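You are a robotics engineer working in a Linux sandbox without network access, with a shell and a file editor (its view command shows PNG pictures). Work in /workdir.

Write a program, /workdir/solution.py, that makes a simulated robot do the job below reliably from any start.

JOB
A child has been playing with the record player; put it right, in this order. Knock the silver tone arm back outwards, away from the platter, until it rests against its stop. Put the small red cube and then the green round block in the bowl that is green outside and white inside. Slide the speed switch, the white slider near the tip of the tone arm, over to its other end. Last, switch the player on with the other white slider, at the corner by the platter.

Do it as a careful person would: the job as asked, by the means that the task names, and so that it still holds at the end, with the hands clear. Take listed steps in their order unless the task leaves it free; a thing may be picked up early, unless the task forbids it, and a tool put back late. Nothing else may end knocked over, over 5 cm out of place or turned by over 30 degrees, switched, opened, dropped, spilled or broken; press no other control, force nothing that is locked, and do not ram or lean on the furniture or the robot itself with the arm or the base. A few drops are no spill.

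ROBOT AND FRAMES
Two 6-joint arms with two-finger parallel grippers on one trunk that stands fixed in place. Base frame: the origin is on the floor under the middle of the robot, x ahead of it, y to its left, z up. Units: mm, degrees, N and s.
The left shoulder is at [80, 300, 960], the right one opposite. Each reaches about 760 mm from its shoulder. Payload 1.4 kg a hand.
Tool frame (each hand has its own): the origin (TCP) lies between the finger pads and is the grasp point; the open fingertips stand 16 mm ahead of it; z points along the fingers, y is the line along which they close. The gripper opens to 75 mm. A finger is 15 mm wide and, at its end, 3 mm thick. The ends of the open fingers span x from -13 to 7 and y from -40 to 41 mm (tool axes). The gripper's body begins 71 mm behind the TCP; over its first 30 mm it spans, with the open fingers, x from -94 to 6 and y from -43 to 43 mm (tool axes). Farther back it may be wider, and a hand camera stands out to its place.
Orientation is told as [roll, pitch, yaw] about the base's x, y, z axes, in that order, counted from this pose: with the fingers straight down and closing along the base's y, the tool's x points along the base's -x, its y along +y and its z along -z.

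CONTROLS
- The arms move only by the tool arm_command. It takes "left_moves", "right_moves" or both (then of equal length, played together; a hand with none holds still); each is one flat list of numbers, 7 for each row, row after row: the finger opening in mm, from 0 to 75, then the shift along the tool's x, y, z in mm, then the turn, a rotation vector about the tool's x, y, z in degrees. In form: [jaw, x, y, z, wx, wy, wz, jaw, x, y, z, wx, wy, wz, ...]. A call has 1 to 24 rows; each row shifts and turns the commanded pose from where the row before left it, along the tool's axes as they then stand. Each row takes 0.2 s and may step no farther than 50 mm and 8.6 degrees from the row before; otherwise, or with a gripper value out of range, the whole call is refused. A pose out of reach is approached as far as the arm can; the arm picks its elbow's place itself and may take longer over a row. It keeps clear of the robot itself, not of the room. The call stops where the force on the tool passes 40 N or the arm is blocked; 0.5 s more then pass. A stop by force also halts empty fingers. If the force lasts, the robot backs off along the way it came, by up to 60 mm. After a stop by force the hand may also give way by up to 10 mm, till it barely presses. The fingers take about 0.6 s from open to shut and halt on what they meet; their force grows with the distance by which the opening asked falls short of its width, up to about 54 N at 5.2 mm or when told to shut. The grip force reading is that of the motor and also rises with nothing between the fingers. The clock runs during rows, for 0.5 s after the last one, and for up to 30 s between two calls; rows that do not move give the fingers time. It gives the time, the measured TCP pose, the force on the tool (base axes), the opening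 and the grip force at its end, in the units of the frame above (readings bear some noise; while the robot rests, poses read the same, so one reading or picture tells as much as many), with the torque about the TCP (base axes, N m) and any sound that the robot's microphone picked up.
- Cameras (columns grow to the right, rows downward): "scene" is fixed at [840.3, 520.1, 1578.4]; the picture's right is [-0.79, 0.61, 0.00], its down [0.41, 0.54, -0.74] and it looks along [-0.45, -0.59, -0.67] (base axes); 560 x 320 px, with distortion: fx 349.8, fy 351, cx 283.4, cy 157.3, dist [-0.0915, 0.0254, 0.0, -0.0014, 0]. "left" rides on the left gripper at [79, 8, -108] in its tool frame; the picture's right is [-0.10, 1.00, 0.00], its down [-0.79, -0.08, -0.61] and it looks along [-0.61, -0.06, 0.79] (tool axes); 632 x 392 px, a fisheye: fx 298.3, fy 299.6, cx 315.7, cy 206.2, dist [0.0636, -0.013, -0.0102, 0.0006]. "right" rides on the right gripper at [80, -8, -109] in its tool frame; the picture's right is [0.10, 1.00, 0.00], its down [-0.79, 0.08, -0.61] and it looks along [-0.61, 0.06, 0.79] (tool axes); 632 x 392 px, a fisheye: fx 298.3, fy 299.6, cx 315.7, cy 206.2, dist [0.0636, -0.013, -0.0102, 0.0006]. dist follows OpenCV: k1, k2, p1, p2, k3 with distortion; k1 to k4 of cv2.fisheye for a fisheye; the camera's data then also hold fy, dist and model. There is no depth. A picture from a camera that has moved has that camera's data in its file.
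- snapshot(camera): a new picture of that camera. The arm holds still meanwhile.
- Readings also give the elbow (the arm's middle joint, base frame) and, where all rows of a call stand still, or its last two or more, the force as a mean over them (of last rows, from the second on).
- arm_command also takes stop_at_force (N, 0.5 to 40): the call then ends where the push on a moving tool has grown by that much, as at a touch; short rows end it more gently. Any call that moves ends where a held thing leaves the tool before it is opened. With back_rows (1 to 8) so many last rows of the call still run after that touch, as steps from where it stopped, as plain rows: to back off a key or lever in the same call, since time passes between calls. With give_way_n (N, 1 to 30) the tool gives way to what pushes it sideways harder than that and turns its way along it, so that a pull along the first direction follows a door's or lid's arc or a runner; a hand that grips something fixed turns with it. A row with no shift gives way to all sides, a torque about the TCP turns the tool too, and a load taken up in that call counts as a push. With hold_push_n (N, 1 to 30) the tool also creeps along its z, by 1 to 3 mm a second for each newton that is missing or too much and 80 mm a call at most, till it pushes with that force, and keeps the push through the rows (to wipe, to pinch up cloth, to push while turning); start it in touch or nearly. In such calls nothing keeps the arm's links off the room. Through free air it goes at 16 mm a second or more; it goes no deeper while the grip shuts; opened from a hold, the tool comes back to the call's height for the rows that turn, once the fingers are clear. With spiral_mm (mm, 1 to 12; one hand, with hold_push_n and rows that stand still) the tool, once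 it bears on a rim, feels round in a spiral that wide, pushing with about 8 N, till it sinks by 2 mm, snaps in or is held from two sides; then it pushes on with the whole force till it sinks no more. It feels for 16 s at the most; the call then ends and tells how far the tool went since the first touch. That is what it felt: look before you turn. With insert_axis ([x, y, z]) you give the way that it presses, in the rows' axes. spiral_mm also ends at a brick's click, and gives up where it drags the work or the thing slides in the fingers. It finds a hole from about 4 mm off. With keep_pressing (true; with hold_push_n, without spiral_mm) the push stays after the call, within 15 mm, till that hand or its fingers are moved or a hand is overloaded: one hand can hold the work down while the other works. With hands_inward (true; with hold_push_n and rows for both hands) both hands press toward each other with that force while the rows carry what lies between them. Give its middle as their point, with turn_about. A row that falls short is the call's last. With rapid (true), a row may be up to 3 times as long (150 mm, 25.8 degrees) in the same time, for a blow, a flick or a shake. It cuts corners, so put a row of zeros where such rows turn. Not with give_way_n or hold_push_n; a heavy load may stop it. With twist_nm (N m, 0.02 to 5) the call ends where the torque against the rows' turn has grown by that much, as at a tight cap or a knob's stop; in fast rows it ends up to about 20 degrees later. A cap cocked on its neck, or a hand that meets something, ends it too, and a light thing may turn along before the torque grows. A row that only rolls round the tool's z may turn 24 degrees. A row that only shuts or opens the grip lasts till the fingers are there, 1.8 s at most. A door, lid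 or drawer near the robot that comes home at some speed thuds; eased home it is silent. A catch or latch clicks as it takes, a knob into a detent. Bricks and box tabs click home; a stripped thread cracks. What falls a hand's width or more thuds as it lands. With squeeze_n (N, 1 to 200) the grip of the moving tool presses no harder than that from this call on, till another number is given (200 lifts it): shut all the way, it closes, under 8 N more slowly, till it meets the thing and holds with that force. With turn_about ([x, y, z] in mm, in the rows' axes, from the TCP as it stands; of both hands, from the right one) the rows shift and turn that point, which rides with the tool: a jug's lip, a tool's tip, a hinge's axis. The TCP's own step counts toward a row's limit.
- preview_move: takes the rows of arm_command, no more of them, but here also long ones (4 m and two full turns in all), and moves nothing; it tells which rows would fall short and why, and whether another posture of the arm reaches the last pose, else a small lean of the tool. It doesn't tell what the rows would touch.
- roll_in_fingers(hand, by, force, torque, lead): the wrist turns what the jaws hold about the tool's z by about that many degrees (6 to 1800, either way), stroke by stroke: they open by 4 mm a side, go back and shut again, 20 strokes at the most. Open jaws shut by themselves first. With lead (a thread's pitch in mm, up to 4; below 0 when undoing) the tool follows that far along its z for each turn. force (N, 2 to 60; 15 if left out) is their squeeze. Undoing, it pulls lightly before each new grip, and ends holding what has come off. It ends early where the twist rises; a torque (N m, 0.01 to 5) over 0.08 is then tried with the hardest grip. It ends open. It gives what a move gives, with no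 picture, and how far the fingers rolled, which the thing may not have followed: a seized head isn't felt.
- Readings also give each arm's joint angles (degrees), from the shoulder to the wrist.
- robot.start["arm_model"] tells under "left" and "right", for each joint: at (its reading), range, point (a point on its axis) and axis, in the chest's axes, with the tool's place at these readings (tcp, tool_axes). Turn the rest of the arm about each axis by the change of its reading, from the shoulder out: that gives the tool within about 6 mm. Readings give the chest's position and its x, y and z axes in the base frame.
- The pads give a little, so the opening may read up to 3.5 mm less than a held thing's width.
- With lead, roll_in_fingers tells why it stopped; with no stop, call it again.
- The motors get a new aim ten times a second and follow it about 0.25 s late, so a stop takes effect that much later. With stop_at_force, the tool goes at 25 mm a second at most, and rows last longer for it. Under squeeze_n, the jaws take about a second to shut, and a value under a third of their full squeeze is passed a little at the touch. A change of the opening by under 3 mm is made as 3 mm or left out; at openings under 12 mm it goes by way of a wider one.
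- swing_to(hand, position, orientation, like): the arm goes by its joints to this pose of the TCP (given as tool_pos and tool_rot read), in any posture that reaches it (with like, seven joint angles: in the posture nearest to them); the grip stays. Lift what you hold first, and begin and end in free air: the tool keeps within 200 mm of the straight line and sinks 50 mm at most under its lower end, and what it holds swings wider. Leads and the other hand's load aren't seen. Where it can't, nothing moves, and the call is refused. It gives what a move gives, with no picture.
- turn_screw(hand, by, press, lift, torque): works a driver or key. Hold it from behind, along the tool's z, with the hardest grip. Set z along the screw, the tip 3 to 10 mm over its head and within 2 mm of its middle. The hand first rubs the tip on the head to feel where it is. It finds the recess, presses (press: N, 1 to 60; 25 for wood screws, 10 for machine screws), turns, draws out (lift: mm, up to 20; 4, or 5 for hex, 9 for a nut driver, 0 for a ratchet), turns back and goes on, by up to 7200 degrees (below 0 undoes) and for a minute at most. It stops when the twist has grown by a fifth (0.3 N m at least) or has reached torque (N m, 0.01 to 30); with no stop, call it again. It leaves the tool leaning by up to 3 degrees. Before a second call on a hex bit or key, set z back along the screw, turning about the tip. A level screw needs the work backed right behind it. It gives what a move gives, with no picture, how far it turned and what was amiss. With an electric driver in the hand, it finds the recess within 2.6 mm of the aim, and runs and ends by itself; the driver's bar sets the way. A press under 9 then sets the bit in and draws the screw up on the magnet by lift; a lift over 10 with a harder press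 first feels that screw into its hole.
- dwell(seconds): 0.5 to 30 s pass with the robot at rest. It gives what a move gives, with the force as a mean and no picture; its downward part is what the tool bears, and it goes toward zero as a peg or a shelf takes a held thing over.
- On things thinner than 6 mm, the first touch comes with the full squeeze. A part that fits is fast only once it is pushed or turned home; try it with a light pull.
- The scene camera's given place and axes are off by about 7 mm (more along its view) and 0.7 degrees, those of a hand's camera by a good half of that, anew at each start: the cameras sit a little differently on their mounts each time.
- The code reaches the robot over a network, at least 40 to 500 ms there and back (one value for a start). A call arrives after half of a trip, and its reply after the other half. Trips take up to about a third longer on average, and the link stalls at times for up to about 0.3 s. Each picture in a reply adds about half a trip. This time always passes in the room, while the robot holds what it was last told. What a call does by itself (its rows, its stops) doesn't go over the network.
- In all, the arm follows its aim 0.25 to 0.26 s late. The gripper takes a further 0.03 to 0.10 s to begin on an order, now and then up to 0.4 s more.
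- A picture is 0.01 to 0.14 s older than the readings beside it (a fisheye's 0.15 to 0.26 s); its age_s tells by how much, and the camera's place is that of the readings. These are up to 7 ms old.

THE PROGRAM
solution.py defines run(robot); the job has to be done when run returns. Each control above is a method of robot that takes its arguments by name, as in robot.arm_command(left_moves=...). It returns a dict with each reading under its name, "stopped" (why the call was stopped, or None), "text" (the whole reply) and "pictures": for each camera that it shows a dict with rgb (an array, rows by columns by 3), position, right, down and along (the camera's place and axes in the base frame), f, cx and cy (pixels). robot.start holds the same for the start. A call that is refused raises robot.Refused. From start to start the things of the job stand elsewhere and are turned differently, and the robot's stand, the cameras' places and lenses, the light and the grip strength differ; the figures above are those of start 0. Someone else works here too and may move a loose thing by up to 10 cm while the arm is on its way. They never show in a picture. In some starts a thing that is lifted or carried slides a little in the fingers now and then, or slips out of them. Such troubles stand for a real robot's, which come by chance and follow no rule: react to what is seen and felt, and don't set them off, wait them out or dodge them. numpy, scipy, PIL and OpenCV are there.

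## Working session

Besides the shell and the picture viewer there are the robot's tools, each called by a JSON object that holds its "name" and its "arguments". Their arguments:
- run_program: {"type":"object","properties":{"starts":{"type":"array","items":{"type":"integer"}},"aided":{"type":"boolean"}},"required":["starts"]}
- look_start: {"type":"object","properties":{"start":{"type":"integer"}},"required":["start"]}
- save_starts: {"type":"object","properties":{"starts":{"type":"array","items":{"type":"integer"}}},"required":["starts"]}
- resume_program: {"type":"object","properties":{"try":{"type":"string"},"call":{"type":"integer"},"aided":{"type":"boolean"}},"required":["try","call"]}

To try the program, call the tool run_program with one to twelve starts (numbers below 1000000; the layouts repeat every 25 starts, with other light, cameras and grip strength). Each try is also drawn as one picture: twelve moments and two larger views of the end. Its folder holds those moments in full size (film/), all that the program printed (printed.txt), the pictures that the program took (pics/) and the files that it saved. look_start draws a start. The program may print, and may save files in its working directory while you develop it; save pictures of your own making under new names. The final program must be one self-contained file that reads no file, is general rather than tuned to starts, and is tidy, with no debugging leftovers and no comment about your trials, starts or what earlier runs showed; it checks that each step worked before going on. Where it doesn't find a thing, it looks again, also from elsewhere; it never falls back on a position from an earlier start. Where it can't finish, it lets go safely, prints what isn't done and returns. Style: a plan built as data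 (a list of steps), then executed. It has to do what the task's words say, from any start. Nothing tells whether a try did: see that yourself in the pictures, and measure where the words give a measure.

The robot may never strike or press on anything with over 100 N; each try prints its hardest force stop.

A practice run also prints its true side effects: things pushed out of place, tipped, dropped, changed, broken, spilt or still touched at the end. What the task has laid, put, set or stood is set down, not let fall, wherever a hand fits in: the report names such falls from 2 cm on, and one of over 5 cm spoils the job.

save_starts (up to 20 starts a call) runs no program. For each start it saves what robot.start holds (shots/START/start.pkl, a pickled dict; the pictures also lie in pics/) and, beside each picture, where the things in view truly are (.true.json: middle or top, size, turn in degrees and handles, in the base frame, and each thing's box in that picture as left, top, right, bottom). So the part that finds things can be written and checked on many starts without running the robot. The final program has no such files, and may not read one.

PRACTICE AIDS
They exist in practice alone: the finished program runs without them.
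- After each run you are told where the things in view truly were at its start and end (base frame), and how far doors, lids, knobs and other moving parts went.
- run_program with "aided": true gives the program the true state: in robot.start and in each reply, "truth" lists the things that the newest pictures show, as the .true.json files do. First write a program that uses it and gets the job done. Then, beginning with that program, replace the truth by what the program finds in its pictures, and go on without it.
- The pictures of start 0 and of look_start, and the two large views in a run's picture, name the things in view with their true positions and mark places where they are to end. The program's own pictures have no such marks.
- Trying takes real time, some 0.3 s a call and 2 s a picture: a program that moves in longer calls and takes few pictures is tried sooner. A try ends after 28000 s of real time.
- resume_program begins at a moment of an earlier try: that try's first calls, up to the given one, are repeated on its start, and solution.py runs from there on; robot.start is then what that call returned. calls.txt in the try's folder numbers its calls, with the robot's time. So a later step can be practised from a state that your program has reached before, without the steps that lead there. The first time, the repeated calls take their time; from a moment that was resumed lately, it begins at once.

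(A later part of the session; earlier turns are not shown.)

View /workdir/runs/008_start3/film.png

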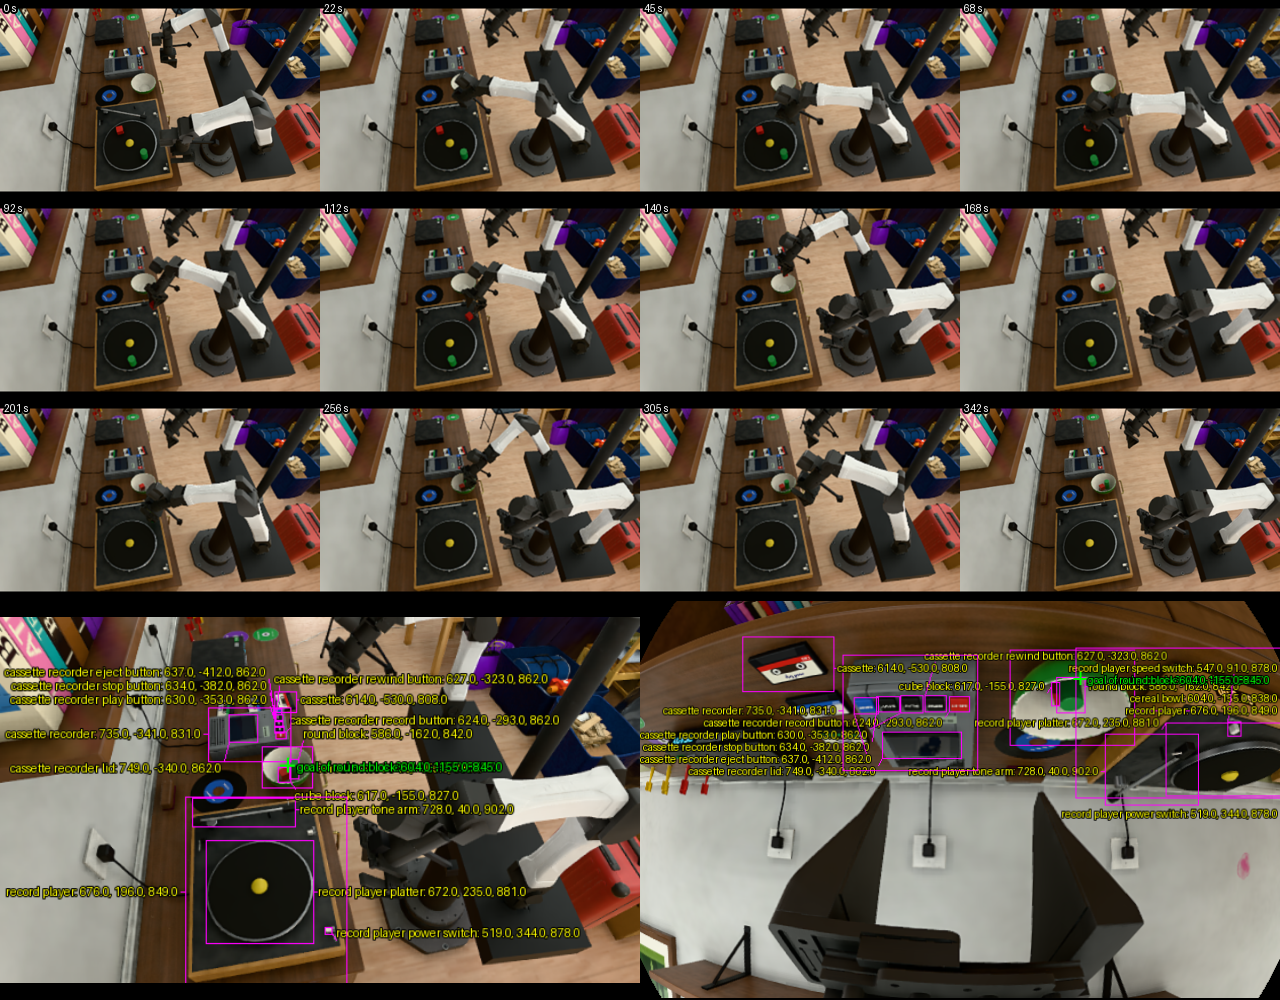

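```bash
cd /workdir && ls && wc -l src/* && cat src/30_hand.py
```

```text
build.sh
pics
runs
shots
solution.py
src
start0
tmp
  363 src/10_model.py
  334 src/20_vision.py
  186 src/30_hand.py
  190 src/40_plan.py
  357 src/50_job.py
   70 src/90_debug.py
   59 src/base0.py
   40 src/e1.py
 1599 total
# ------------------------------------------------------------------ one hand

# What lies between an arm's readings and the truth: the place of its base in the
# player's frame, an offset for each joint, and a shift of the tool.
FIRST_DOUBT = spread(20, 20, 20, 1.5, 1, 0.01, 3, 3, 3, 3, 3, 3)
DRIFT_PER_METRE = spread(3, 3, 3, 0.3, 0.5, 0.001, 1.5, 1.5, 1.5, 1, 1, 1)
MOUNT_DOUBT = spread(3, 3, 3, 0.3, 0.3, 0.3)


class Hand:
    """One arm with its camera. It takes and gives true poses in the player's frame."""

    def __init__(self, robot, side):
        self.robot, self.side = robot, side
        self.base = frame(ARM_BASES[side])
        self._read(robot.start)
        heading = self.joints[0]
        self.home = pointing(380 * compass(heading) + 90 * Z, heading, 42)
        self.aim = self.reading  # the commanded pose, counted from the arm's base
        self.trim = np.zeros(3)  # learnt shift that makes the readings meet the aim
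        self.opening = WIDE_OPEN
        self.parked = self.in_step = self.located = False
        self.errors, self.doubt = np.zeros(12), FIRST_DOUBT
        self.held = self.grip = None  # a block, and its pose in the tool's frame
        self.mount = inv(self.base @ self.reading) @ View(robot.start["pictures"][side]).pose

    def _read(self, reply):
        turn = Rotation.from_euler("xyz", reply[self.side + "_tool_rot"], degrees=True)
        tool = frame(reply[self.side + "_tool_pos"], np.degrees(turn.as_rotvec()))
        self.reading = inv(self.base) @ tool @ about(Y, 180)
        self.joints = inverse_kinematics(self.reading)[0]
        self.width = reply[self.side + "_grip_width"]

    def set_player(self, player):
        """Start the error model from the player's rough pose in the base frame."""
        level = about(Z, bearing(player[:3, 0]), place(player))
        self.errors = np.r_[place(inv(level) @ self.base), -bearing(player[:3, 0]), np.zeros(8)]
        self.doubt, self.located = FIRST_DOUBT, False

    def true_pose(self, reading, errors=None):
        errors = self.errors if errors is None else errors
        joints = inverse_kinematics(reading)[0]
        return (frame(errors[..., :3]) @ forward_kinematics(joints + errors[..., 3:9])
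                @ inv(forward_kinematics(joints)) @ reading @ frame(errors[..., 9:]))

    @property
    def pose(self):
        return self.true_pose(self.reading)

    def solve(self, poses):
        """The joint readings that go with true poses, and the reach to spare."""
        joints, spare = inverse_kinematics(frame(-self.errors[:3]) @ poses @ frame(-self.errors[9:]))
        return joints - self.errors[3:9], spare

    def heading_to(self, points):
        return bearing(points - self.errors[:3])

    def distance_to(self, points):
        return norm((points - self.errors[:3])[..., :2])

    def is_near(self, poses, shift, turn):
        step = inv(self.pose) @ poses
        return (norm(place(step)) < shift) & (norm(turn_of(step)) < turn)

    @property
    def load(self):
        """The corners of the held block, in the tool's frame."""
        return [apply(self.grip, self.held.solid.corners)] if self.held else []

    def picture(self):
        return View(self.robot.snapshot(camera=self.side)["pictures"][self.side])

    def calibrate_mount(self, view):
        """Find how the camera sits on the hand, from the outlines of the open fingers."""
        outlines = [Outline(edge, finger_edge, 30, convex=False)
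                    for edge in both_fingers(FINGER_EDGE, self.width)]

        def to_camera(values):
            return frame(values[..., :3], values[..., 3:]) @ inv(self.mount)

        fit = fit_edges(view, outlines, to_camera, np.zeros(6), MOUNT_DOUBT, (20, 14, 8, 4, 3))
        if fit.share > 0.4:
            self.mount = inv(to_camera(fit.values))

    def look(self):
        """Take a picture, and learn from the player in it where the hand truly is."""
        view = self.picture()
        if not self.located:
            self.calibrate_mount(view)
        palm = box_corners((100, 110, 50), (-44, 0, -85))
        view.pose = self.mount
        for part in (*finger_points(self.width), palm):
            view.free &= ~grown(view.cover(part), 2)

        def to_camera(errors):
            return inv(self.true_pose(self.reading, errors) @ self.mount)

        if (self.pose @ self.mount)[2, 3] > 40:
            leans = [(0, 0)] if self.located else product((0, -6, 6), repeat=2)
            searches = (20, 12, 8, 4, 3) if self.located else (40, 30, 20, 14, 8, 6, 4, 3)
            fit = max((fit_edges(view, PLAYER_OUTLINES, to_camera, self.errors, self.doubt, searches,
                                 begin=self.errors + np.r_[np.zeros(6), lean, np.zeros(4)])
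                       for lean in leans), key=lambda fit: fit.count)
            if fit.count > 40 and fit.share > 0.35:
                self.errors, self.doubt, self.located = fit.values, fit.doubt, True
        view.pose = self.pose @ self.mount
        return view

    def _send(self, aims, pause=2):
        """Command the aims one after the other, then stand still for some rows."""
        rows = []
        for aim in aims:
            step = inv(self.aim) @ aim
            parts = int(max(norm(place(step)) / 48, norm(turn_of(step)) / 8)) + 1
            for part in range(parts):
                shift = place(step) @ frame(turn=turn_of(step) * part / parts)[:3, :3]
                rows.append([self.opening, *shift / parts, *turn_of(step) / parts])
            self.doubt = self.doubt + DRIFT_PER_METRE * (norm(place(step)) + 2) / 1000
            self.aim = aim
        rows += [[self.opening, 0, 0, 0, 0, 0, 0]] * pause
        for first in range(0, len(rows), 24):
            moves = np.ravel(rows[first:first + 24]).astype(float).tolist()
            reply = self.robot.arm_command(**{self.side + "_moves": moves})
            self._read(reply)
            if reply["stopped"] or "out of reach" in reply["text"]:
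                self.aim, self.in_step = self.reading, False
                raise Trouble(f"the {self.side} arm stopped: {reply['stopped'] or 'out of reach'}")

    @staticmethod
    def _give(joints, force):
        """How far the soft joints must be led ahead to exert a force (arm's axes)."""
        nudged = place(forward_kinematics(joints[..., None, :] + 0.01 * np.eye(7, 6, -1)))
        levers = (nudged[..., 1:, :] - nudged[..., :1, :]) / np.radians(0.01) / 1000
        return np.degrees(levers @ force / STIFFNESS)

    def move(self, *waypoints, stride=10, bear=0):
        """Go along the waypoints, leading the joints' friction and bearing down by some N."""
        self.parked = False
        joints = self.solve(glide([self.pose, *waypoints], stride))[0]
        lead, aims = np.zeros(6), []
        for before, after in zip(joints, joints[1:]):
            lead = np.clip(lead + 4 * (after - before), -FRICTION_LAG, FRICTION_LAG)
            aims.append(after + lead + self._give(after, -bear * Z))
        self._send(self._within_reach(frame(self.trim) @ forward_kinematics(np.array(aims))))

    @staticmethod
    def _within_reach(aims):
        return forward_kinematics(inverse_kinematics(aims)[0])

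    def settle(self, *waypoints):
        """Go along the waypoints, and correct until the readings agree with the last one."""
        for _ in range(4):
            self.move(*waypoints)
            waypoints = waypoints[-1:]
            miss = place(forward_kinematics(self.solve(waypoints[0])[0])) - place(self.reading)
            self.trim = np.clip(self.trim + 0.3 * miss, -4, 4)
            if norm(miss) < 2.2:
                break

    def push_harder(self, track, direction, force):
        """Add some N to a push, while holding the tool on its line through a pose."""
        level = frame(direction * (direction @ (place(self.pose) - place(track)))) @ track
        joints = self.solve(level)[0]
        push = force * direction @ about(Z, self.errors[3])[:3, :3]
        wanted = forward_kinematics(joints + self._give(joints, push))
        aim = frame(place(self.aim) + place(wanted) - place(self.reading),
                    turn_of(wanted @ inv(self.reading) @ self.aim))
        self._send(self._within_reach(glide([self.aim, aim], 8)[1:]))

    def relax(self):
        """Stop pressing on whatever the hand touches."""
        self._send(self._within_reach(glide([self.aim, frame(self.trim) @ self.reading], 20)[1:]))

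    def set_jaws(self, opening):
        self.opening = opening
        self._send([], pause=3)

    def swing_home(self):
        """Go to the rest pose by an absolute command, which also makes the aim known."""
        tool = self.base @ self.home @ about(Y, 180)
        angles = Rotation.from_matrix(tool[:3, :3]).as_euler("xyz", degrees=True)
        self._read(self.robot.swing_to(hand=self.side, position=place(tool).tolist(),
                                       orientation=angles.tolist()))
        self.aim, self.parked, self.in_step = self.home, True, True
```

```bash
cd /workdir && cat src/50_job.py
```

```text
# -------------------------------------------------------------------- the job

PLATTER_TURNS = sorted(range(-180, 180, 10), key=abs)
LONGEST_STROKE = 70
PUSH_STEP = 3  # N


class Job:
    """The hands, what they know of the scene, and the things that they can do."""

    def __init__(self, robot):
        self.robot = robot
        self.hands = [Hand(robot, side) for side in ARM_BASES]
        self.scene = Scene()
        self.player = None  # its pose in the base frame, as the scene camera has it
        self.fresh = set()  # the things seen since a hand last touched anything
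        self.knob_goals = {POWER: POWER.ends[1]}
        self.tone_arm_force = 0

    # Looking

    def scene_view(self):
        return View(self.robot.snapshot(camera="scene")["pictures"]["scene"])

    def get_bearings(self):
        """Find the player, and where each hand that can reach it truly is."""
        view = View(self.robot.start["pictures"]["scene"])
        self.player = rough = find_player(view)
        if rough is None:
            for hand in self.hands:
                hand.swing_home()
            view = self.scene_view()
            self.player = rough = find_player(view)
        for hand in self.hands:
            rough = find_player(hand.picture()) if rough is None else rough
        if rough is None:
            raise Trouble("the record player is not in sight")
        if self.player is not None:
            view.pose = inv(self.player) @ view.pose
            self.observe(view)
        work = np.array([self.scene.whereabouts(thing) for thing in (SPEED, POWER, BOWL)])
        for hand in self.hands:
            hand.set_player(rough)
        self.hands = [hand for hand in self.hands if hand.distance_to(work).min() < 700]
        for hand in self.hands:
            hand.swing_home()
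        for hand in self.hands:
            self.look(hand)
            for swing in (0, -30, 30):
                if not hand.located:
                    self.overlook(hand, np.zeros(3), swing)
            if not hand.located:
                raise Trouble(f"the {hand.side} camera does not make out the player")

    def observe(self, view):
        """Bring the scene up to date with a view, and return the things seen in it."""
        scene, seen = self.scene, set()
        if (bowl := find_bowl(view)) is not None:
            for block in scene.in_bowl:
                scene.blocks[block] = frame(bowl - scene.bowl) @ scene.blocks[block]
            scene.bowl = bowl
            seen.add(BOWL)
        for block in {CUBE, ROUND_BLOCK} - {hand.held for hand in self.hands}:
            if (found := find_block(view, block, scene)) is not None:
                scene.blocks[block], inside = found
                scene.in_bowl = scene.in_bowl | {block} if inside else scene.in_bowl - {block}
                seen.add(block)
        if (angle := find_tone_arm(view)) is not None:
            scene.arm_angle = angle
            seen.add(TONE_ARM)
        for slider in (SPEED, POWER):
            if (y := find_knob(view, slider)) is not None:
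                scene.knobs[slider] = y
                self.knob_goals.setdefault(slider, max(slider.ends, key=lambda end: abs(end - y)))
                seen.add(slider)
        return seen

    def look(self, hand):
        seen = self.observe(hand.look())
        self.fresh |= seen
        return seen

    def overlook(self, hand, spot, swing):
        """Look at a spot from as steeply above as the arm can reach."""
        heading = hand.heading_to(spot) + swing
        back = (215 - spot[2]) * np.tan(np.radians(TILTS + 13))
        cameras = (*spot[:2], 215) - np.outer(back, compass(heading))
        poses = pointing(cameras, heading, TILTS) @ frame(-place(hand.mount))
        self.travel(hand, poses[np.minimum(hand.solve(poses)[1], 5).argmax()], WIDE_OPEN)
        self.look(hand)

    def find(self, thing):
        """Make sure that a thing has just been seen, looking from one place after another."""
        for swing, rank in product((0, -30, 30), range(2)):
            spot = self.scene.whereabouts(thing)
            hands = [hand for hand in self.hands if hand.held] or sorted(
                self.hands, key=lambda hand: hand.distance_to(spot) + 150 * hand.parked)
            if thing not in self.fresh and rank < len(hands):
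                self.overlook(hands[rank], spot, swing)
            if thing in self.fresh:
                return
            if rank == 0 and self.player is not None:
                view = self.scene_view()
                view.pose = inv(self.player) @ view.pose
                self.observe(view)
        raise Trouble(f"the {getattr(thing, 'name', thing)} is not in sight")

    # Moving about

    def travel(self, hand, goal, opening):
        """Take a hand to a pose by the lowest way that clears everything."""
        for other in self.hands:
            if other is not hand and hand.parked:
                self.park(other)
        if not hand.held:
            hand.opening = opening
        start, routes = hand.pose, []
        for rise in range(0, 161, 20):
            level = min(start[2, 3], goal[2, 3]) + rise
            route = [raised(end, max(level - end[2, 3], 0)) for end in (start, goal)] + [goal]
            poses = hand.true_pose(forward_kinematics(hand.solve(glide([start, *route], 8))[0]))
            room = np.min([self.scene.room(poses, width, load=hand.load)
                           for width in (hand.width, hand.opening)], axis=0)
            routes.append((min(room.min(), room[0] - 3, room[-1] - 3, 18), route))
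        hand.move(*max(routes, key=lambda entry: entry[0])[1], stride=18 if hand.held else 28)

    def park(self, hand):
        if not hand.parked:
            self.travel(hand, hand.true_pose(hand.home), WIDE_OPEN)
            hand.parked = True

    def best_way(self, planner, hands, turns):
        """The cheapest option of any hand, and the turn of the platter that it needs first."""
        best, best_turn = Option(), 0
        for turn in turns:
            toll = 3 + abs(turn) / 60 if turn else 0
            if toll + 3 < best.cost:
                option = cheapest(planner(hand, self.scene.turned(turn)) for hand in hands)
                if option.cost + toll < best.cost:
                    best, best_turn = option._replace(cost=option.cost + toll), turn
        return best, best_turn

    def line_up(self, planner, subject=None, hands=None, turns=(0,)):
        """Hover over a piece of work and look, until the plan for it holds from there."""
        looker = None
        for _ in range(14):
            option, turn = self.best_way(planner, hands or self.hands, turns)
            if option.hand is None:
                raise Trouble("no hand can get there")
            hover = raised(option.pose, option.rise)
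            if turn:
                self.turn_platter(turn / np.ceil(abs(turn) / LONGEST_STROKE))
                looker = None
            elif looker is option.hand and looker.is_near(hover, 16, 11):
                self.fresh.clear()
                return option
            else:
                looker = option.hand
                self.travel(looker, hover, option.opening)
                if subject not in self.look(looker) | {None}:
                    before = self.scene.whereabouts(subject)
                    self.fresh.discard(subject)
                    self.find(subject)
                    stayed = norm(self.scene.whereabouts(subject) - before) < 6
                    looker, subject = None, None if stayed else subject
        raise Trouble("the hand could not be lined up with its work")

    # Working

    def turn_platter(self, turn):
        """Drag the platter round with a fingertip, to bring a block within reach."""
        for turn in (turn, turn / 2, turn / 4):
            planner = partial(plan_platter_stroke, turn)
            if self.best_way(planner, self.hands, (0,))[0].hand:
                break
        option = self.line_up(planner)
        hand = option.hand
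        hand.settle(raised(option.pose, 30), raised(option.pose, 5))
        hand.move(option.pose, bear=3)
        hand.move(*option.path, stride=7, bear=3)
        hand.relax()
        hand.move(raised(hand.pose, HOVER))
        self.scene = self.scene.turned(turn)
        self.look(hand)
        for block in self.scene.on_platter():
            self.find(block)

    def shove(self, option, direction, strongest, arrived):
        """Push along the option's path, then harder and harder until arrived(view) says so."""
        hand = option.hand
        hand.settle(raised(option.pose, 30), option.pose)
        unloaded = hand.errors
        hand.move(*option.path, stride=5)
        for _ in range(strongest // PUSH_STEP):
            done = arrived(hand.look())
            hand.push_harder(option.path[-1], direction, PUSH_STEP)
            if done:
                break
        hand.relax()
        hand.errors = unloaded
        clear = frame(-5 * direction) @ hand.pose
        hand.move(clear, raised(clear, HOVER))

    def rest_tone_arm(self, _):
        option = self.line_up(plan_tone_arm_push, turns=PLATTER_TURNS[::3])
        self.tone_arm_force = min(self.tone_arm_force + 12, 30)
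        self.shove(option, -Y, self.tone_arm_force,
                   lambda view: option.hand.pose[1, 3] < option.path[-1][1, 3] + 9)

    def tone_arm_rests(self, _):
        return self.scene.arm_angle < 1.6

    def slide(self, slider):
        end = self.knob_goals[slider]
        way = np.sign(end - np.mean(slider.ends))

        def arrived(view):
            y = find_knob(view, slider)
            return y is not None and (end - y) * way < 1

        self.shove(self.line_up(partial(plan_slide, slider, end)), way * Y, 30, arrived)

    def is_slid(self, slider):
        end = self.knob_goals[slider]
        return (end - self.scene.knobs[slider]) * np.sign(end - np.mean(slider.ends)) < 1.3

    def pick_up(self, block):
        """Grasp and lift a block with the hand that is best placed for it."""
        planner = partial(plan_grasp, block, onward_costs(self.hands, self.scene))
        option = self.line_up(planner, block, turns=PLATTER_TURNS)
        hand, pose = option.hand, self.scene.blocks[block]
        hand.opening = option.opening
        hand.settle(raised(option.pose, 35), option.pose)
        hand.set_jaws(0)
        if min(abs(hand.width + 1 - size) for size in block.solid.size) > 5:
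            hand.set_jaws(option.opening)
            hand.move(raised(hand.pose, HOVER))
            raise Trouble(f"the fingers did not get a good hold of the {block.name}")
        skew = (bearing(hand.pose[:3, 1]) - bearing(pose[:3, 1]) + 45) % 90 - 45
        hand.grip = inv(hand.pose) @ about(Z, skew, place(pose)) @ frame(-place(pose)) @ pose
        hand.grip[1, 3] = 0  # the closing fingers have squared and centred it
        hand.held = block
        del self.scene.blocks[block]
        hand.move(raised(hand.pose, 30))
        return hand

    def set_down(self, option):
        """Lower the held block until it is borne, let go and draw back."""
        hand = option.hand
        hand.settle(raised(option.pose, 0.7 * option.rise), frame(7 * Z) @ option.pose)
        for depth in (4, 7, 10, 13, 16):
            goal = frame(-depth * Z) @ option.pose
            hand.move(goal, stride=4)
            if hand.pose[2, 3] - goal[2, 3] > 3:
                break
        hand.relax()
        if hand.pose[2, 3] - option.pose[2, 3] > 18:
            hand.move(raised(option.pose, option.rise))
            raise Trouble(f"something is in the way of the {hand.held.name}")
        self.scene.blocks[hand.held], hand.held = hand.pose @ hand.grip, None
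        hand.set_jaws(min(option.opening, WIDE_OPEN))
        hand.move(raised(hand.pose, option.rise))

    def put_in_bowl(self, block):
        """Take a block to the bowl, by way of the deck if it takes both hands to reach."""
        if self.scene.bowl is None:
            self.find(BOWL)
        for _ in self.hands:
            hand = next((hand for hand in self.hands if hand.held), None) or self.pick_up(block)
            planner = partial(plan_bowl_drop, block, hand.grip)
            if np.isfinite(planner(hand, self.scene).cost):
                self.set_down(self.line_up(planner, BOWL, [hand]))
                return
            taker = min(self.hands, key=lambda each: each.distance_to(self.scene.bowl))
            self.set_down(self.line_up(partial(plan_deck_drop, block, hand.grip, taker),
                                       hands=[hand]))

    def is_in_bowl(self, block):
        return block in self.scene.in_bowl

    # Getting out of trouble

    def recover(self):
        """Note what has left the fingers, and take a stopped arm up and home."""
        for hand in self.hands:
            if not hand.in_step and hand.located:
                below = place(hand.pose) * (1, 1, 0)
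                hand.move(raised(hand.pose, max(130 - hand.pose[2, 3], 10)))
                hand.swing_home()
                if hand.held and hand.width < 15:
                    self.scene.lost[hand.held], hand.held = below, None

    def withdraw(self):
        """Set down whatever is still held, and take the hands out of the way."""
        for hand in self.hands:
            if hand.held:
                self.set_down(self.line_up(partial(plan_deck_drop, hand.held, hand.grip, hand),
                                           hands=[hand]))
            if hand.located:
                self.park(hand)

    def persist(self, action, tries):
        """Repeat an action until it returns without trouble and without False."""
        for _ in range(tries):
            try:
                self.recover()
                if action() is not False:
                    return True
            except (Trouble, self.robot.Refused) as trouble:
                print(f"Trouble: {trouble}.")
                self.fresh.clear()
        return False

    def advance(self, step):
        """Look whether a step holds; if it does not, work on it and return False."""
        if not any(hand.held == step.thing for hand in self.hands):
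            self.find(step.thing)
            if step.holds(self, step.thing):
                return True
        step.work(self, step.thing)
        return False


class Step(NamedTuple):
    text: str
    thing: object
    work: Callable
    holds: Callable
    tries: int


PLAN = [
    Step("knock the tone arm back to its stop", TONE_ARM, Job.rest_tone_arm, Job.tone_arm_rests, 5),
    Step("put the red cube in the bowl", CUBE, Job.put_in_bowl, Job.is_in_bowl, 9),
    Step("put the green round block in the bowl", ROUND_BLOCK, Job.put_in_bowl, Job.is_in_bowl, 9),
    Step("slide the speed switch to its other end", SPEED, Job.slide, Job.is_slid, 5),
    Step("switch the player on", POWER, Job.slide, Job.is_slid, 5),
]


def execute(job, plan):
    """Do the steps in order, going back to any that has come undone. Returns those left."""
    for index, step in enumerate(plan):
        undone = [earlier for earlier in plan[:index] if not earlier.holds(job, earlier.thing)]
        for count, current in enumerate(undone + [step]):
            if not job.persist(partial(job.advance, current), current.tries):
                return undone[count:] + plan[index:]
            print(f"Done: {current.text}.")
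    return []


def run(robot):
    job = Job(robot)
    left = execute(job, PLAN) if job.persist(job.get_bearings, 2) else PLAN
    job.persist(job.withdraw, 3)
    for step in left:
        print(f"Not done: {step.text}.")
```

```bash
cd /workdir && cat src/10_model.py
```

```text
"""Put the record player right: tone arm, two blocks, speed switch, power switch.

The scene camera finds the player roughly. After that each picture of a hand
camera is fitted to a model of the player, which tells where the hand truly is
and where the loose things stand. The steps of the job are listed in PLAN.

Units are mm, degrees and N. Poses are 4x4 matrices, singly or stacked. Unless
told otherwise they are in the player's frame: the origin is on the platter's
axis at its lower face, x points to the player's back, y to the left, z up.
"""
from dataclasses import dataclass, field, replace
from functools import partial
from itertools import product
from typing import Callable, NamedTuple

import cv2
import numpy as np
from numpy.linalg import inv
from scipy.spatial.transform import Rotation, Slerp


class Trouble(Exception):
    """Something did not go as planned; the step may be tried again."""


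# ------------------------------------------------------------------ geometry

X, Y, Z = np.eye(3)


def norm(vectors):
    return np.linalg.norm(vectors, axis=-1)


def unit(vectors):
    return vectors / (norm(vectors)[..., None] + 1e-12)


def dot(first, second):
    return np.sum(first * second, axis=-1)


def compass(angle):
    """Level unit vectors at the given bearings."""
    angle = np.radians(angle)
    return np.stack([np.cos(angle), np.sin(angle), 0 * angle], axis=-1)


def bearing(vectors):
    return np.degrees(np.arctan2(vectors[..., 1], vectors[..., 0]))


def frame(position=(0, 0, 0), turn=(0, 0, 0)):
    """Poses from positions and rotation vectors."""
    position, turn = np.broadcast_arrays(position, np.radians(turn))
    shape = position.shape[:-1]
    rotation = Rotation.from_rotvec(turn.reshape(-1, 3).copy()).as_matrix()
    pose = np.zeros(shape + (4, 4))
    pose[..., :3, :3] = rotation.reshape(shape + (3, 3))
    pose[..., :3, 3] = position
    pose[..., 3, 3] = 1
    return pose


def about(axis, angle, position=(0, 0, 0)):
    return frame(position, np.multiply.outer(angle, axis))


def place(pose):
    return pose[..., :3, 3]


def turn_of(pose):
    """The rotation vectors of poses."""
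    turn = Rotation.from_matrix(pose[..., :3, :3].reshape(-1, 3, 3)).as_rotvec()
    return np.degrees(turn).reshape(pose.shape[:-2] + (3,))


def apply(pose, points):
    """Carry a list of points through each of the poses."""
    return points @ pose[..., :3, :3].swapaxes(-1, -2) + pose[..., None, :3, 3]


def grid(*axes):
    """All combinations of the values, as one flat array for each axis."""
    return [values.ravel() for values in np.meshgrid(*axes, indexing="ij")]


def rings(*sections, count=32):
    """Points on level circles round the z axis, each given as (radius, height)."""
    around = compass(np.arange(count) * 360 / count)
    return np.vstack([radius * around + height * Z for radius, height in sections])


def box_corners(size, centre=(0, 0, 0)):
    return np.array(list(product((-0.5, 0.5), repeat=3))) * size + centre


def glide(waypoints, stride):
    """Poses along the waypoints, a stride apart at most, easing in and out."""
    waypoints = np.array(waypoints)
    legs = inv(waypoints[:-1]) @ waypoints[1:]
    strides = np.maximum(norm(place(legs)) / stride, norm(turn_of(legs)) / 5)
    marks = np.r_[0, np.cumsum(strides + 1e-6)]
    count = int(marks[-1] * np.pi / 2) + 2
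    at = marks[-1] * (1 - np.cos(np.linspace(0, np.pi, count + 1))) / 2
    turns = Slerp(marks, Rotation.from_matrix(waypoints[:, :3, :3]))(at).as_rotvec()
    places = np.stack([np.interp(at, marks, axis) for axis in place(waypoints).T], axis=-1)
    return frame(places, np.degrees(turns))


# ----------------------------------------------------------------- the robot

ARM_BASES = {"left": (60, 300, 960), "right": (60, -300, 960)}  # base frame
SHOULDER, UPPER_ARM, FOREARM, WRIST_LINK = 20, 264, 252.3, 74.1
TCP_FROM_WRIST = np.array([44.2, 0, 166.2])
LONGEST_SPAN = 513  # from shoulder to wrist, with the elbow all but straight
JOINT_LIMITS = np.array([145, 115, 160, 100, 85, 115])
STIFFNESS = np.array([80, 80, 80, 10, 10, 10])  # N m per radian
FRICTION_LAG = np.array([0.22, 0.9, 0.8, 0.5, 0.15, 0.2])
WIDE_OPEN = 75

# The edge of the +y finger as the hand camera sees it, with y counted from its pad.
FINGER_EDGE = np.array([(-35.2, 0, -22), (-7, 0, 18.3), (5.1, 0, 17.2), (7.1, 1.7, 15.9),
                        (7.2, 6.4, -11.5), (7.4, 23.1, -51.4), (8.7, 21.8, -54.5)])
FINGERTIP = np.array([6, 0, 17])  # the lowest corner of a tilted finger


def forward_kinematics(joints):
    """Tool poses, counted from the arm's base, for joint angles."""
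    q = np.moveaxis(joints, -1, 0)
    return (about(Z, q[0]) @ about(Y, q[1], SHOULDER * X) @ about(Y, q[2], UPPER_ARM * Z)
            @ about(Y, q[3], FOREARM * Z) @ about(-X, q[4], WRIST_LINK * Z)
            @ about(Z, q[5]) @ frame(TCP_FROM_WRIST))


def inverse_kinematics(tool):
    """The joint angles that come nearest to tool poses, and the reach to spare there."""
    across, ahead = tool[..., :3, 0], tool[..., :3, 2]
    wrist = place(tool) - tool[..., :3, :3] @ TCP_FROM_WRIST
    outward = compass(bearing(wrist))
    sideways = np.cross(Z, outward)
    link = unit(ahead - dot(ahead, sideways)[..., None] * sideways)
    reach = wrist - WRIST_LINK * link - SHOULDER * outward
    span = np.clip(norm(reach), 100, LONGEST_SPAN)
    elbow = np.arccos((span**2 - UPPER_ARM**2 - FOREARM**2) / (2 * UPPER_ARM * FOREARM))
    shoulder = (np.arctan2(dot(reach, outward), reach[..., 2])
                - np.arcsin(FOREARM * np.sin(elbow) / span))
    bend = np.pi - np.arctan2(dot(link, outward), -link[..., 2]) - shoulder - elbow
    unrolled = np.cross(sideways, link)
    roll = np.arctan2(dot(np.cross(unrolled, across), ahead), dot(unrolled, across))
    joints = np.degrees(np.stack([np.radians(bearing(wrist)), shoulder, elbow, bend,
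                                  np.arcsin(dot(ahead, sideways)), roll], axis=-1))
    slack = np.min(JOINT_LIMITS - np.abs(joints), axis=-1)
    return (np.clip(joints, -JOINT_LIMITS, JOINT_LIMITS),
            np.minimum(LONGEST_SPAN - norm(reach), 3 * slack))


def pointing(position, heading, tilt):
    """Tool poses with the fingers tilted from straight down toward a heading."""
    return about(Z, heading, position) @ about(Y, 180 - np.asarray(tilt))


def raised(tool, rise):
    """Tool poses lifted and, above the deck, drawn back so that they stay within reach."""
    backward = unit(np.cross(Z, tool[..., :3, 1]))
    above = np.clip(tool[..., 2, 3:] + rise - 10, 0, rise)
    return frame(rise * Z + 0.55 * above * backward) @ tool


def both_fingers(points, opening):
    return [(points + opening / 2 * Y) * (1, side, 1) for side in (-1, 1)]


def finger_points(opening):
    """Points along the edges of each finger, in the tool's frame."""
    points = [(x, y, z) for z in (17, 10, 3, -4, -12, -22, -32, -43, -55)
              for x in (7, np.interp(z, (-55, 17), (-62, -7)))
              for y in (0, np.interp(z, (-52, -12, 17), (23, 6.5, 2)))]
    return both_fingers(np.array(points), opening)


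# Balls (x, y, z, radius) that cover the palm, the camera and its stalk, in the tool's frame.
WRIST_BALLS = np.array([(x, y, -64, 7) for x in (0, -35, -75) for y in (-45, -15, 15, 45)]
                       + [(x, 0, -112, 12) for x in (0, 20, 40, 60)]
                       + [(80, y, -108, 19) for y in (-8, 8)])


# ------------------------------------------------------------------- colours

def brightness(rgb):
    return rgb.max(axis=-1)


def whiteness(rgb):
    return rgb.min(axis=-1)


def is_grey(rgb):
    return whiteness(rgb) > 0.68 * brightness(rgb) - 7


def is_white(rgb):
    return whiteness(rgb) > np.maximum(0.6 * brightness(rgb), 60)


def is_wood(rgb):
    red, green, blue = np.moveaxis(rgb, -1, 0)
    return (blue < 0.72 * red) & (green > 0.42 * red) & (green < 0.95 * red)


def is_yellow(rgb):
    red, green, blue = np.moveaxis(rgb, -1, 0)
    return (green > 0.7 * red) & (red > 0.85 * green) & (blue < 0.55 * green - 10)


def is_red(rgb):
    return brightness(rgb[..., 1:]) < 0.45 * rgb[..., 0] - 8


def is_green(rgb):
    red, green, blue = np.moveaxis(rgb, -1, 0)
    return (red < 0.65 * green - 10) & (blue < 0.85 * green)


# ---------------------------------------------------------------- the things

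TABLE, DECK, MAT = -70, -3, 15  # heights of the surfaces that things stand on
PLATTER_RADIUS = 124.7
ARM_PIVOT = np.array([110, -200, 0])
TUBE_HEIGHT = 29.5
BOWL_RADIUS, BOWL_RIM, BOWL_DEPTH = 74.6, -1.5, 61


class Solid(NamedTuple):
    """A box or an upright drum, centred on its frame."""
    size: tuple
    round: bool = False

    @property
    def corners(self):
        radius, _, half = np.divide(self.size, 2)
        return rings((radius, -half), (radius, half), count=20) if self.round \
            else box_corners(self.size)

    def distance(self, pose, points):
        local = np.abs((points - place(pose)) @ pose[:3, :3])
        if self.round:
            local[..., 0], local[..., 1] = norm(local[..., :2]), 0
        beyond = local - np.divide(self.size, 2)
        return norm(np.maximum(beyond, 0)) + np.minimum(beyond.max(axis=-1), 0)


class Block(NamedTuple):
    name: str
    solid: Solid
    has_colour: Callable


class Slider(NamedTuple):
    name: str
    ends: tuple  # the knob's y at either end of its slot


CUBE = Block("red cube", Solid((29.2, 29.2, 30)), is_red)
ROUND_BLOCK = Block("green round block", Solid((30, 30, 60), True), is_green)
SPEED = Slider("speed switch", (-146, -130))
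POWER = Slider("power switch", (140, 124))  # off, on
TONE_ARM, BOWL = "tone arm", "bowl"
CASE, CASE_POSE = Solid((340, 420, DECK - TABLE)), frame((0, -40, (DECK + TABLE) / 2))
KNOB = Solid((12.8, 9.6, 11))


def knob_place(y):
    return np.multiply.outer(y, Y) + (-140.3, 0, 4)


def tone_arm_frame(angle):
    """On the pivot, x along the tube and y toward the stop, which is at angle 0."""
    return about(Z, 180 - angle, ARM_PIVOT)


def surface_under(point):
    """The name and height of what a thing at this place stands on."""
    if norm(point[:2]) < PLATTER_RADIUS:
        return "platter", MAT
    if CASE.distance(CASE_POSE, np.r_[point[:2], DECK - 1]) < 0:
        return "deck", DECK
    return "table", TABLE


def bowl_floor(radius):
    """The height of the bowl's inside, counted from its rim."""
    return np.maximum(6 - np.sqrt(np.maximum(BOWL_RADIUS**2 - radius**2, 36)), -BOWL_DEPTH)


@dataclass
class Scene:
    """What is known of the things that can move."""
    arm_angle: float = None
    bowl: np.ndarray = None  # the middle of its rim
    blocks: dict = field(default_factory=dict)  # Block: pose of its middle
    in_bowl: set = field(default_factory=set)
    lost: dict = field(default_factory=dict)  # Block: where it left the fingers
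    knobs: dict = field(default_factory=dict)  # Slider: y of its knob

    def whereabouts(self, thing):
        """The best place to look for a thing."""
        if thing in self.blocks:
            return place(self.blocks[thing])
        if thing == BOWL:
            return np.array([-100, -340, 0]) if self.bowl is None else self.bowl
        if thing == TONE_ARM:
            return place(tone_arm_frame(15) @ frame(140 * X))
        if isinstance(thing, Slider):
            return knob_place(np.mean(thing.ends))
        return self.lost.get(thing, np.zeros(3))

    def on_platter(self):
        return [block for block, pose in self.blocks.items()
                if surface_under(place(pose))[0] == "platter"]

    def turned(self, angle):
        """The scene as it would be after turning the platter."""
        riders = {block: about(Z, angle) @ self.blocks[block] for block in self.on_platter()}
        return replace(self, blocks={**self.blocks, **riders})

    def solids(self):
        yield "table", Solid((4000, 4000, 100)), frame((TABLE - 50) * Z)
        yield "deck", CASE, CASE_POSE
        yield "platter", Solid((250, 250, MAT), True), frame(MAT / 2 * Z)
        yield "spindle cap", Solid((37, 37, 10), True), frame(MAT * Z)
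        yield "spindle cap", Solid((24, 24, 22), True), frame(MAT * Z)
        yield "arm rest", Solid((8, 8, 24), True), frame((-40, -200, 9))
        yield "arm base", Solid((70, 90, 50)), frame((120, -180, 20))
        if self.arm_angle is not None:
            arm = tone_arm_frame(self.arm_angle)
            yield TONE_ARM, Solid((190, 9, 9)), arm @ frame((95, 0, TUBE_HEIGHT))
            yield TONE_ARM, Solid((34, 14, 14)), arm @ frame((203, 0, 26))
            yield TONE_ARM, Solid((4, 24, 4)), arm @ frame((203, 17, 32))
        for slider, y in self.knobs.items():
            yield slider, KNOB, frame(knob_place(y))
        for block, pose in self.blocks.items():
            yield block, block.solid, pose

    def distance(self, points, ignore=()):
        """How far each of the points is from the nearest thing."""
        gaps = [solid.distance(pose, points) for name, solid, pose in self.solids()
                if name not in ignore]
        if self.bowl is not None and BOWL not in ignore:
            radius, height = norm((points - self.bowl)[..., :2]), points[..., 2] - self.bowl[2]
            gaps.append(np.where(height > 0, np.hypot(radius - BOWL_RADIUS, height),
                                 np.abs(np.hypot(radius, height - 6) - BOWL_RADIUS)))
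        return np.min(gaps, axis=0)

    def room(self, tool, opening, touching=(), load=()):
        """The free space round a hand; its fingers and their load may touch some things."""
        front = np.vstack([*finger_points(opening), *load])
        back = self.distance(apply(tool, WRIST_BALLS[:, :3])) - WRIST_BALLS[:, 3]
        return np.minimum(self.distance(apply(tool, front), touching).min(axis=-1),
                          back.min(axis=-1))
```

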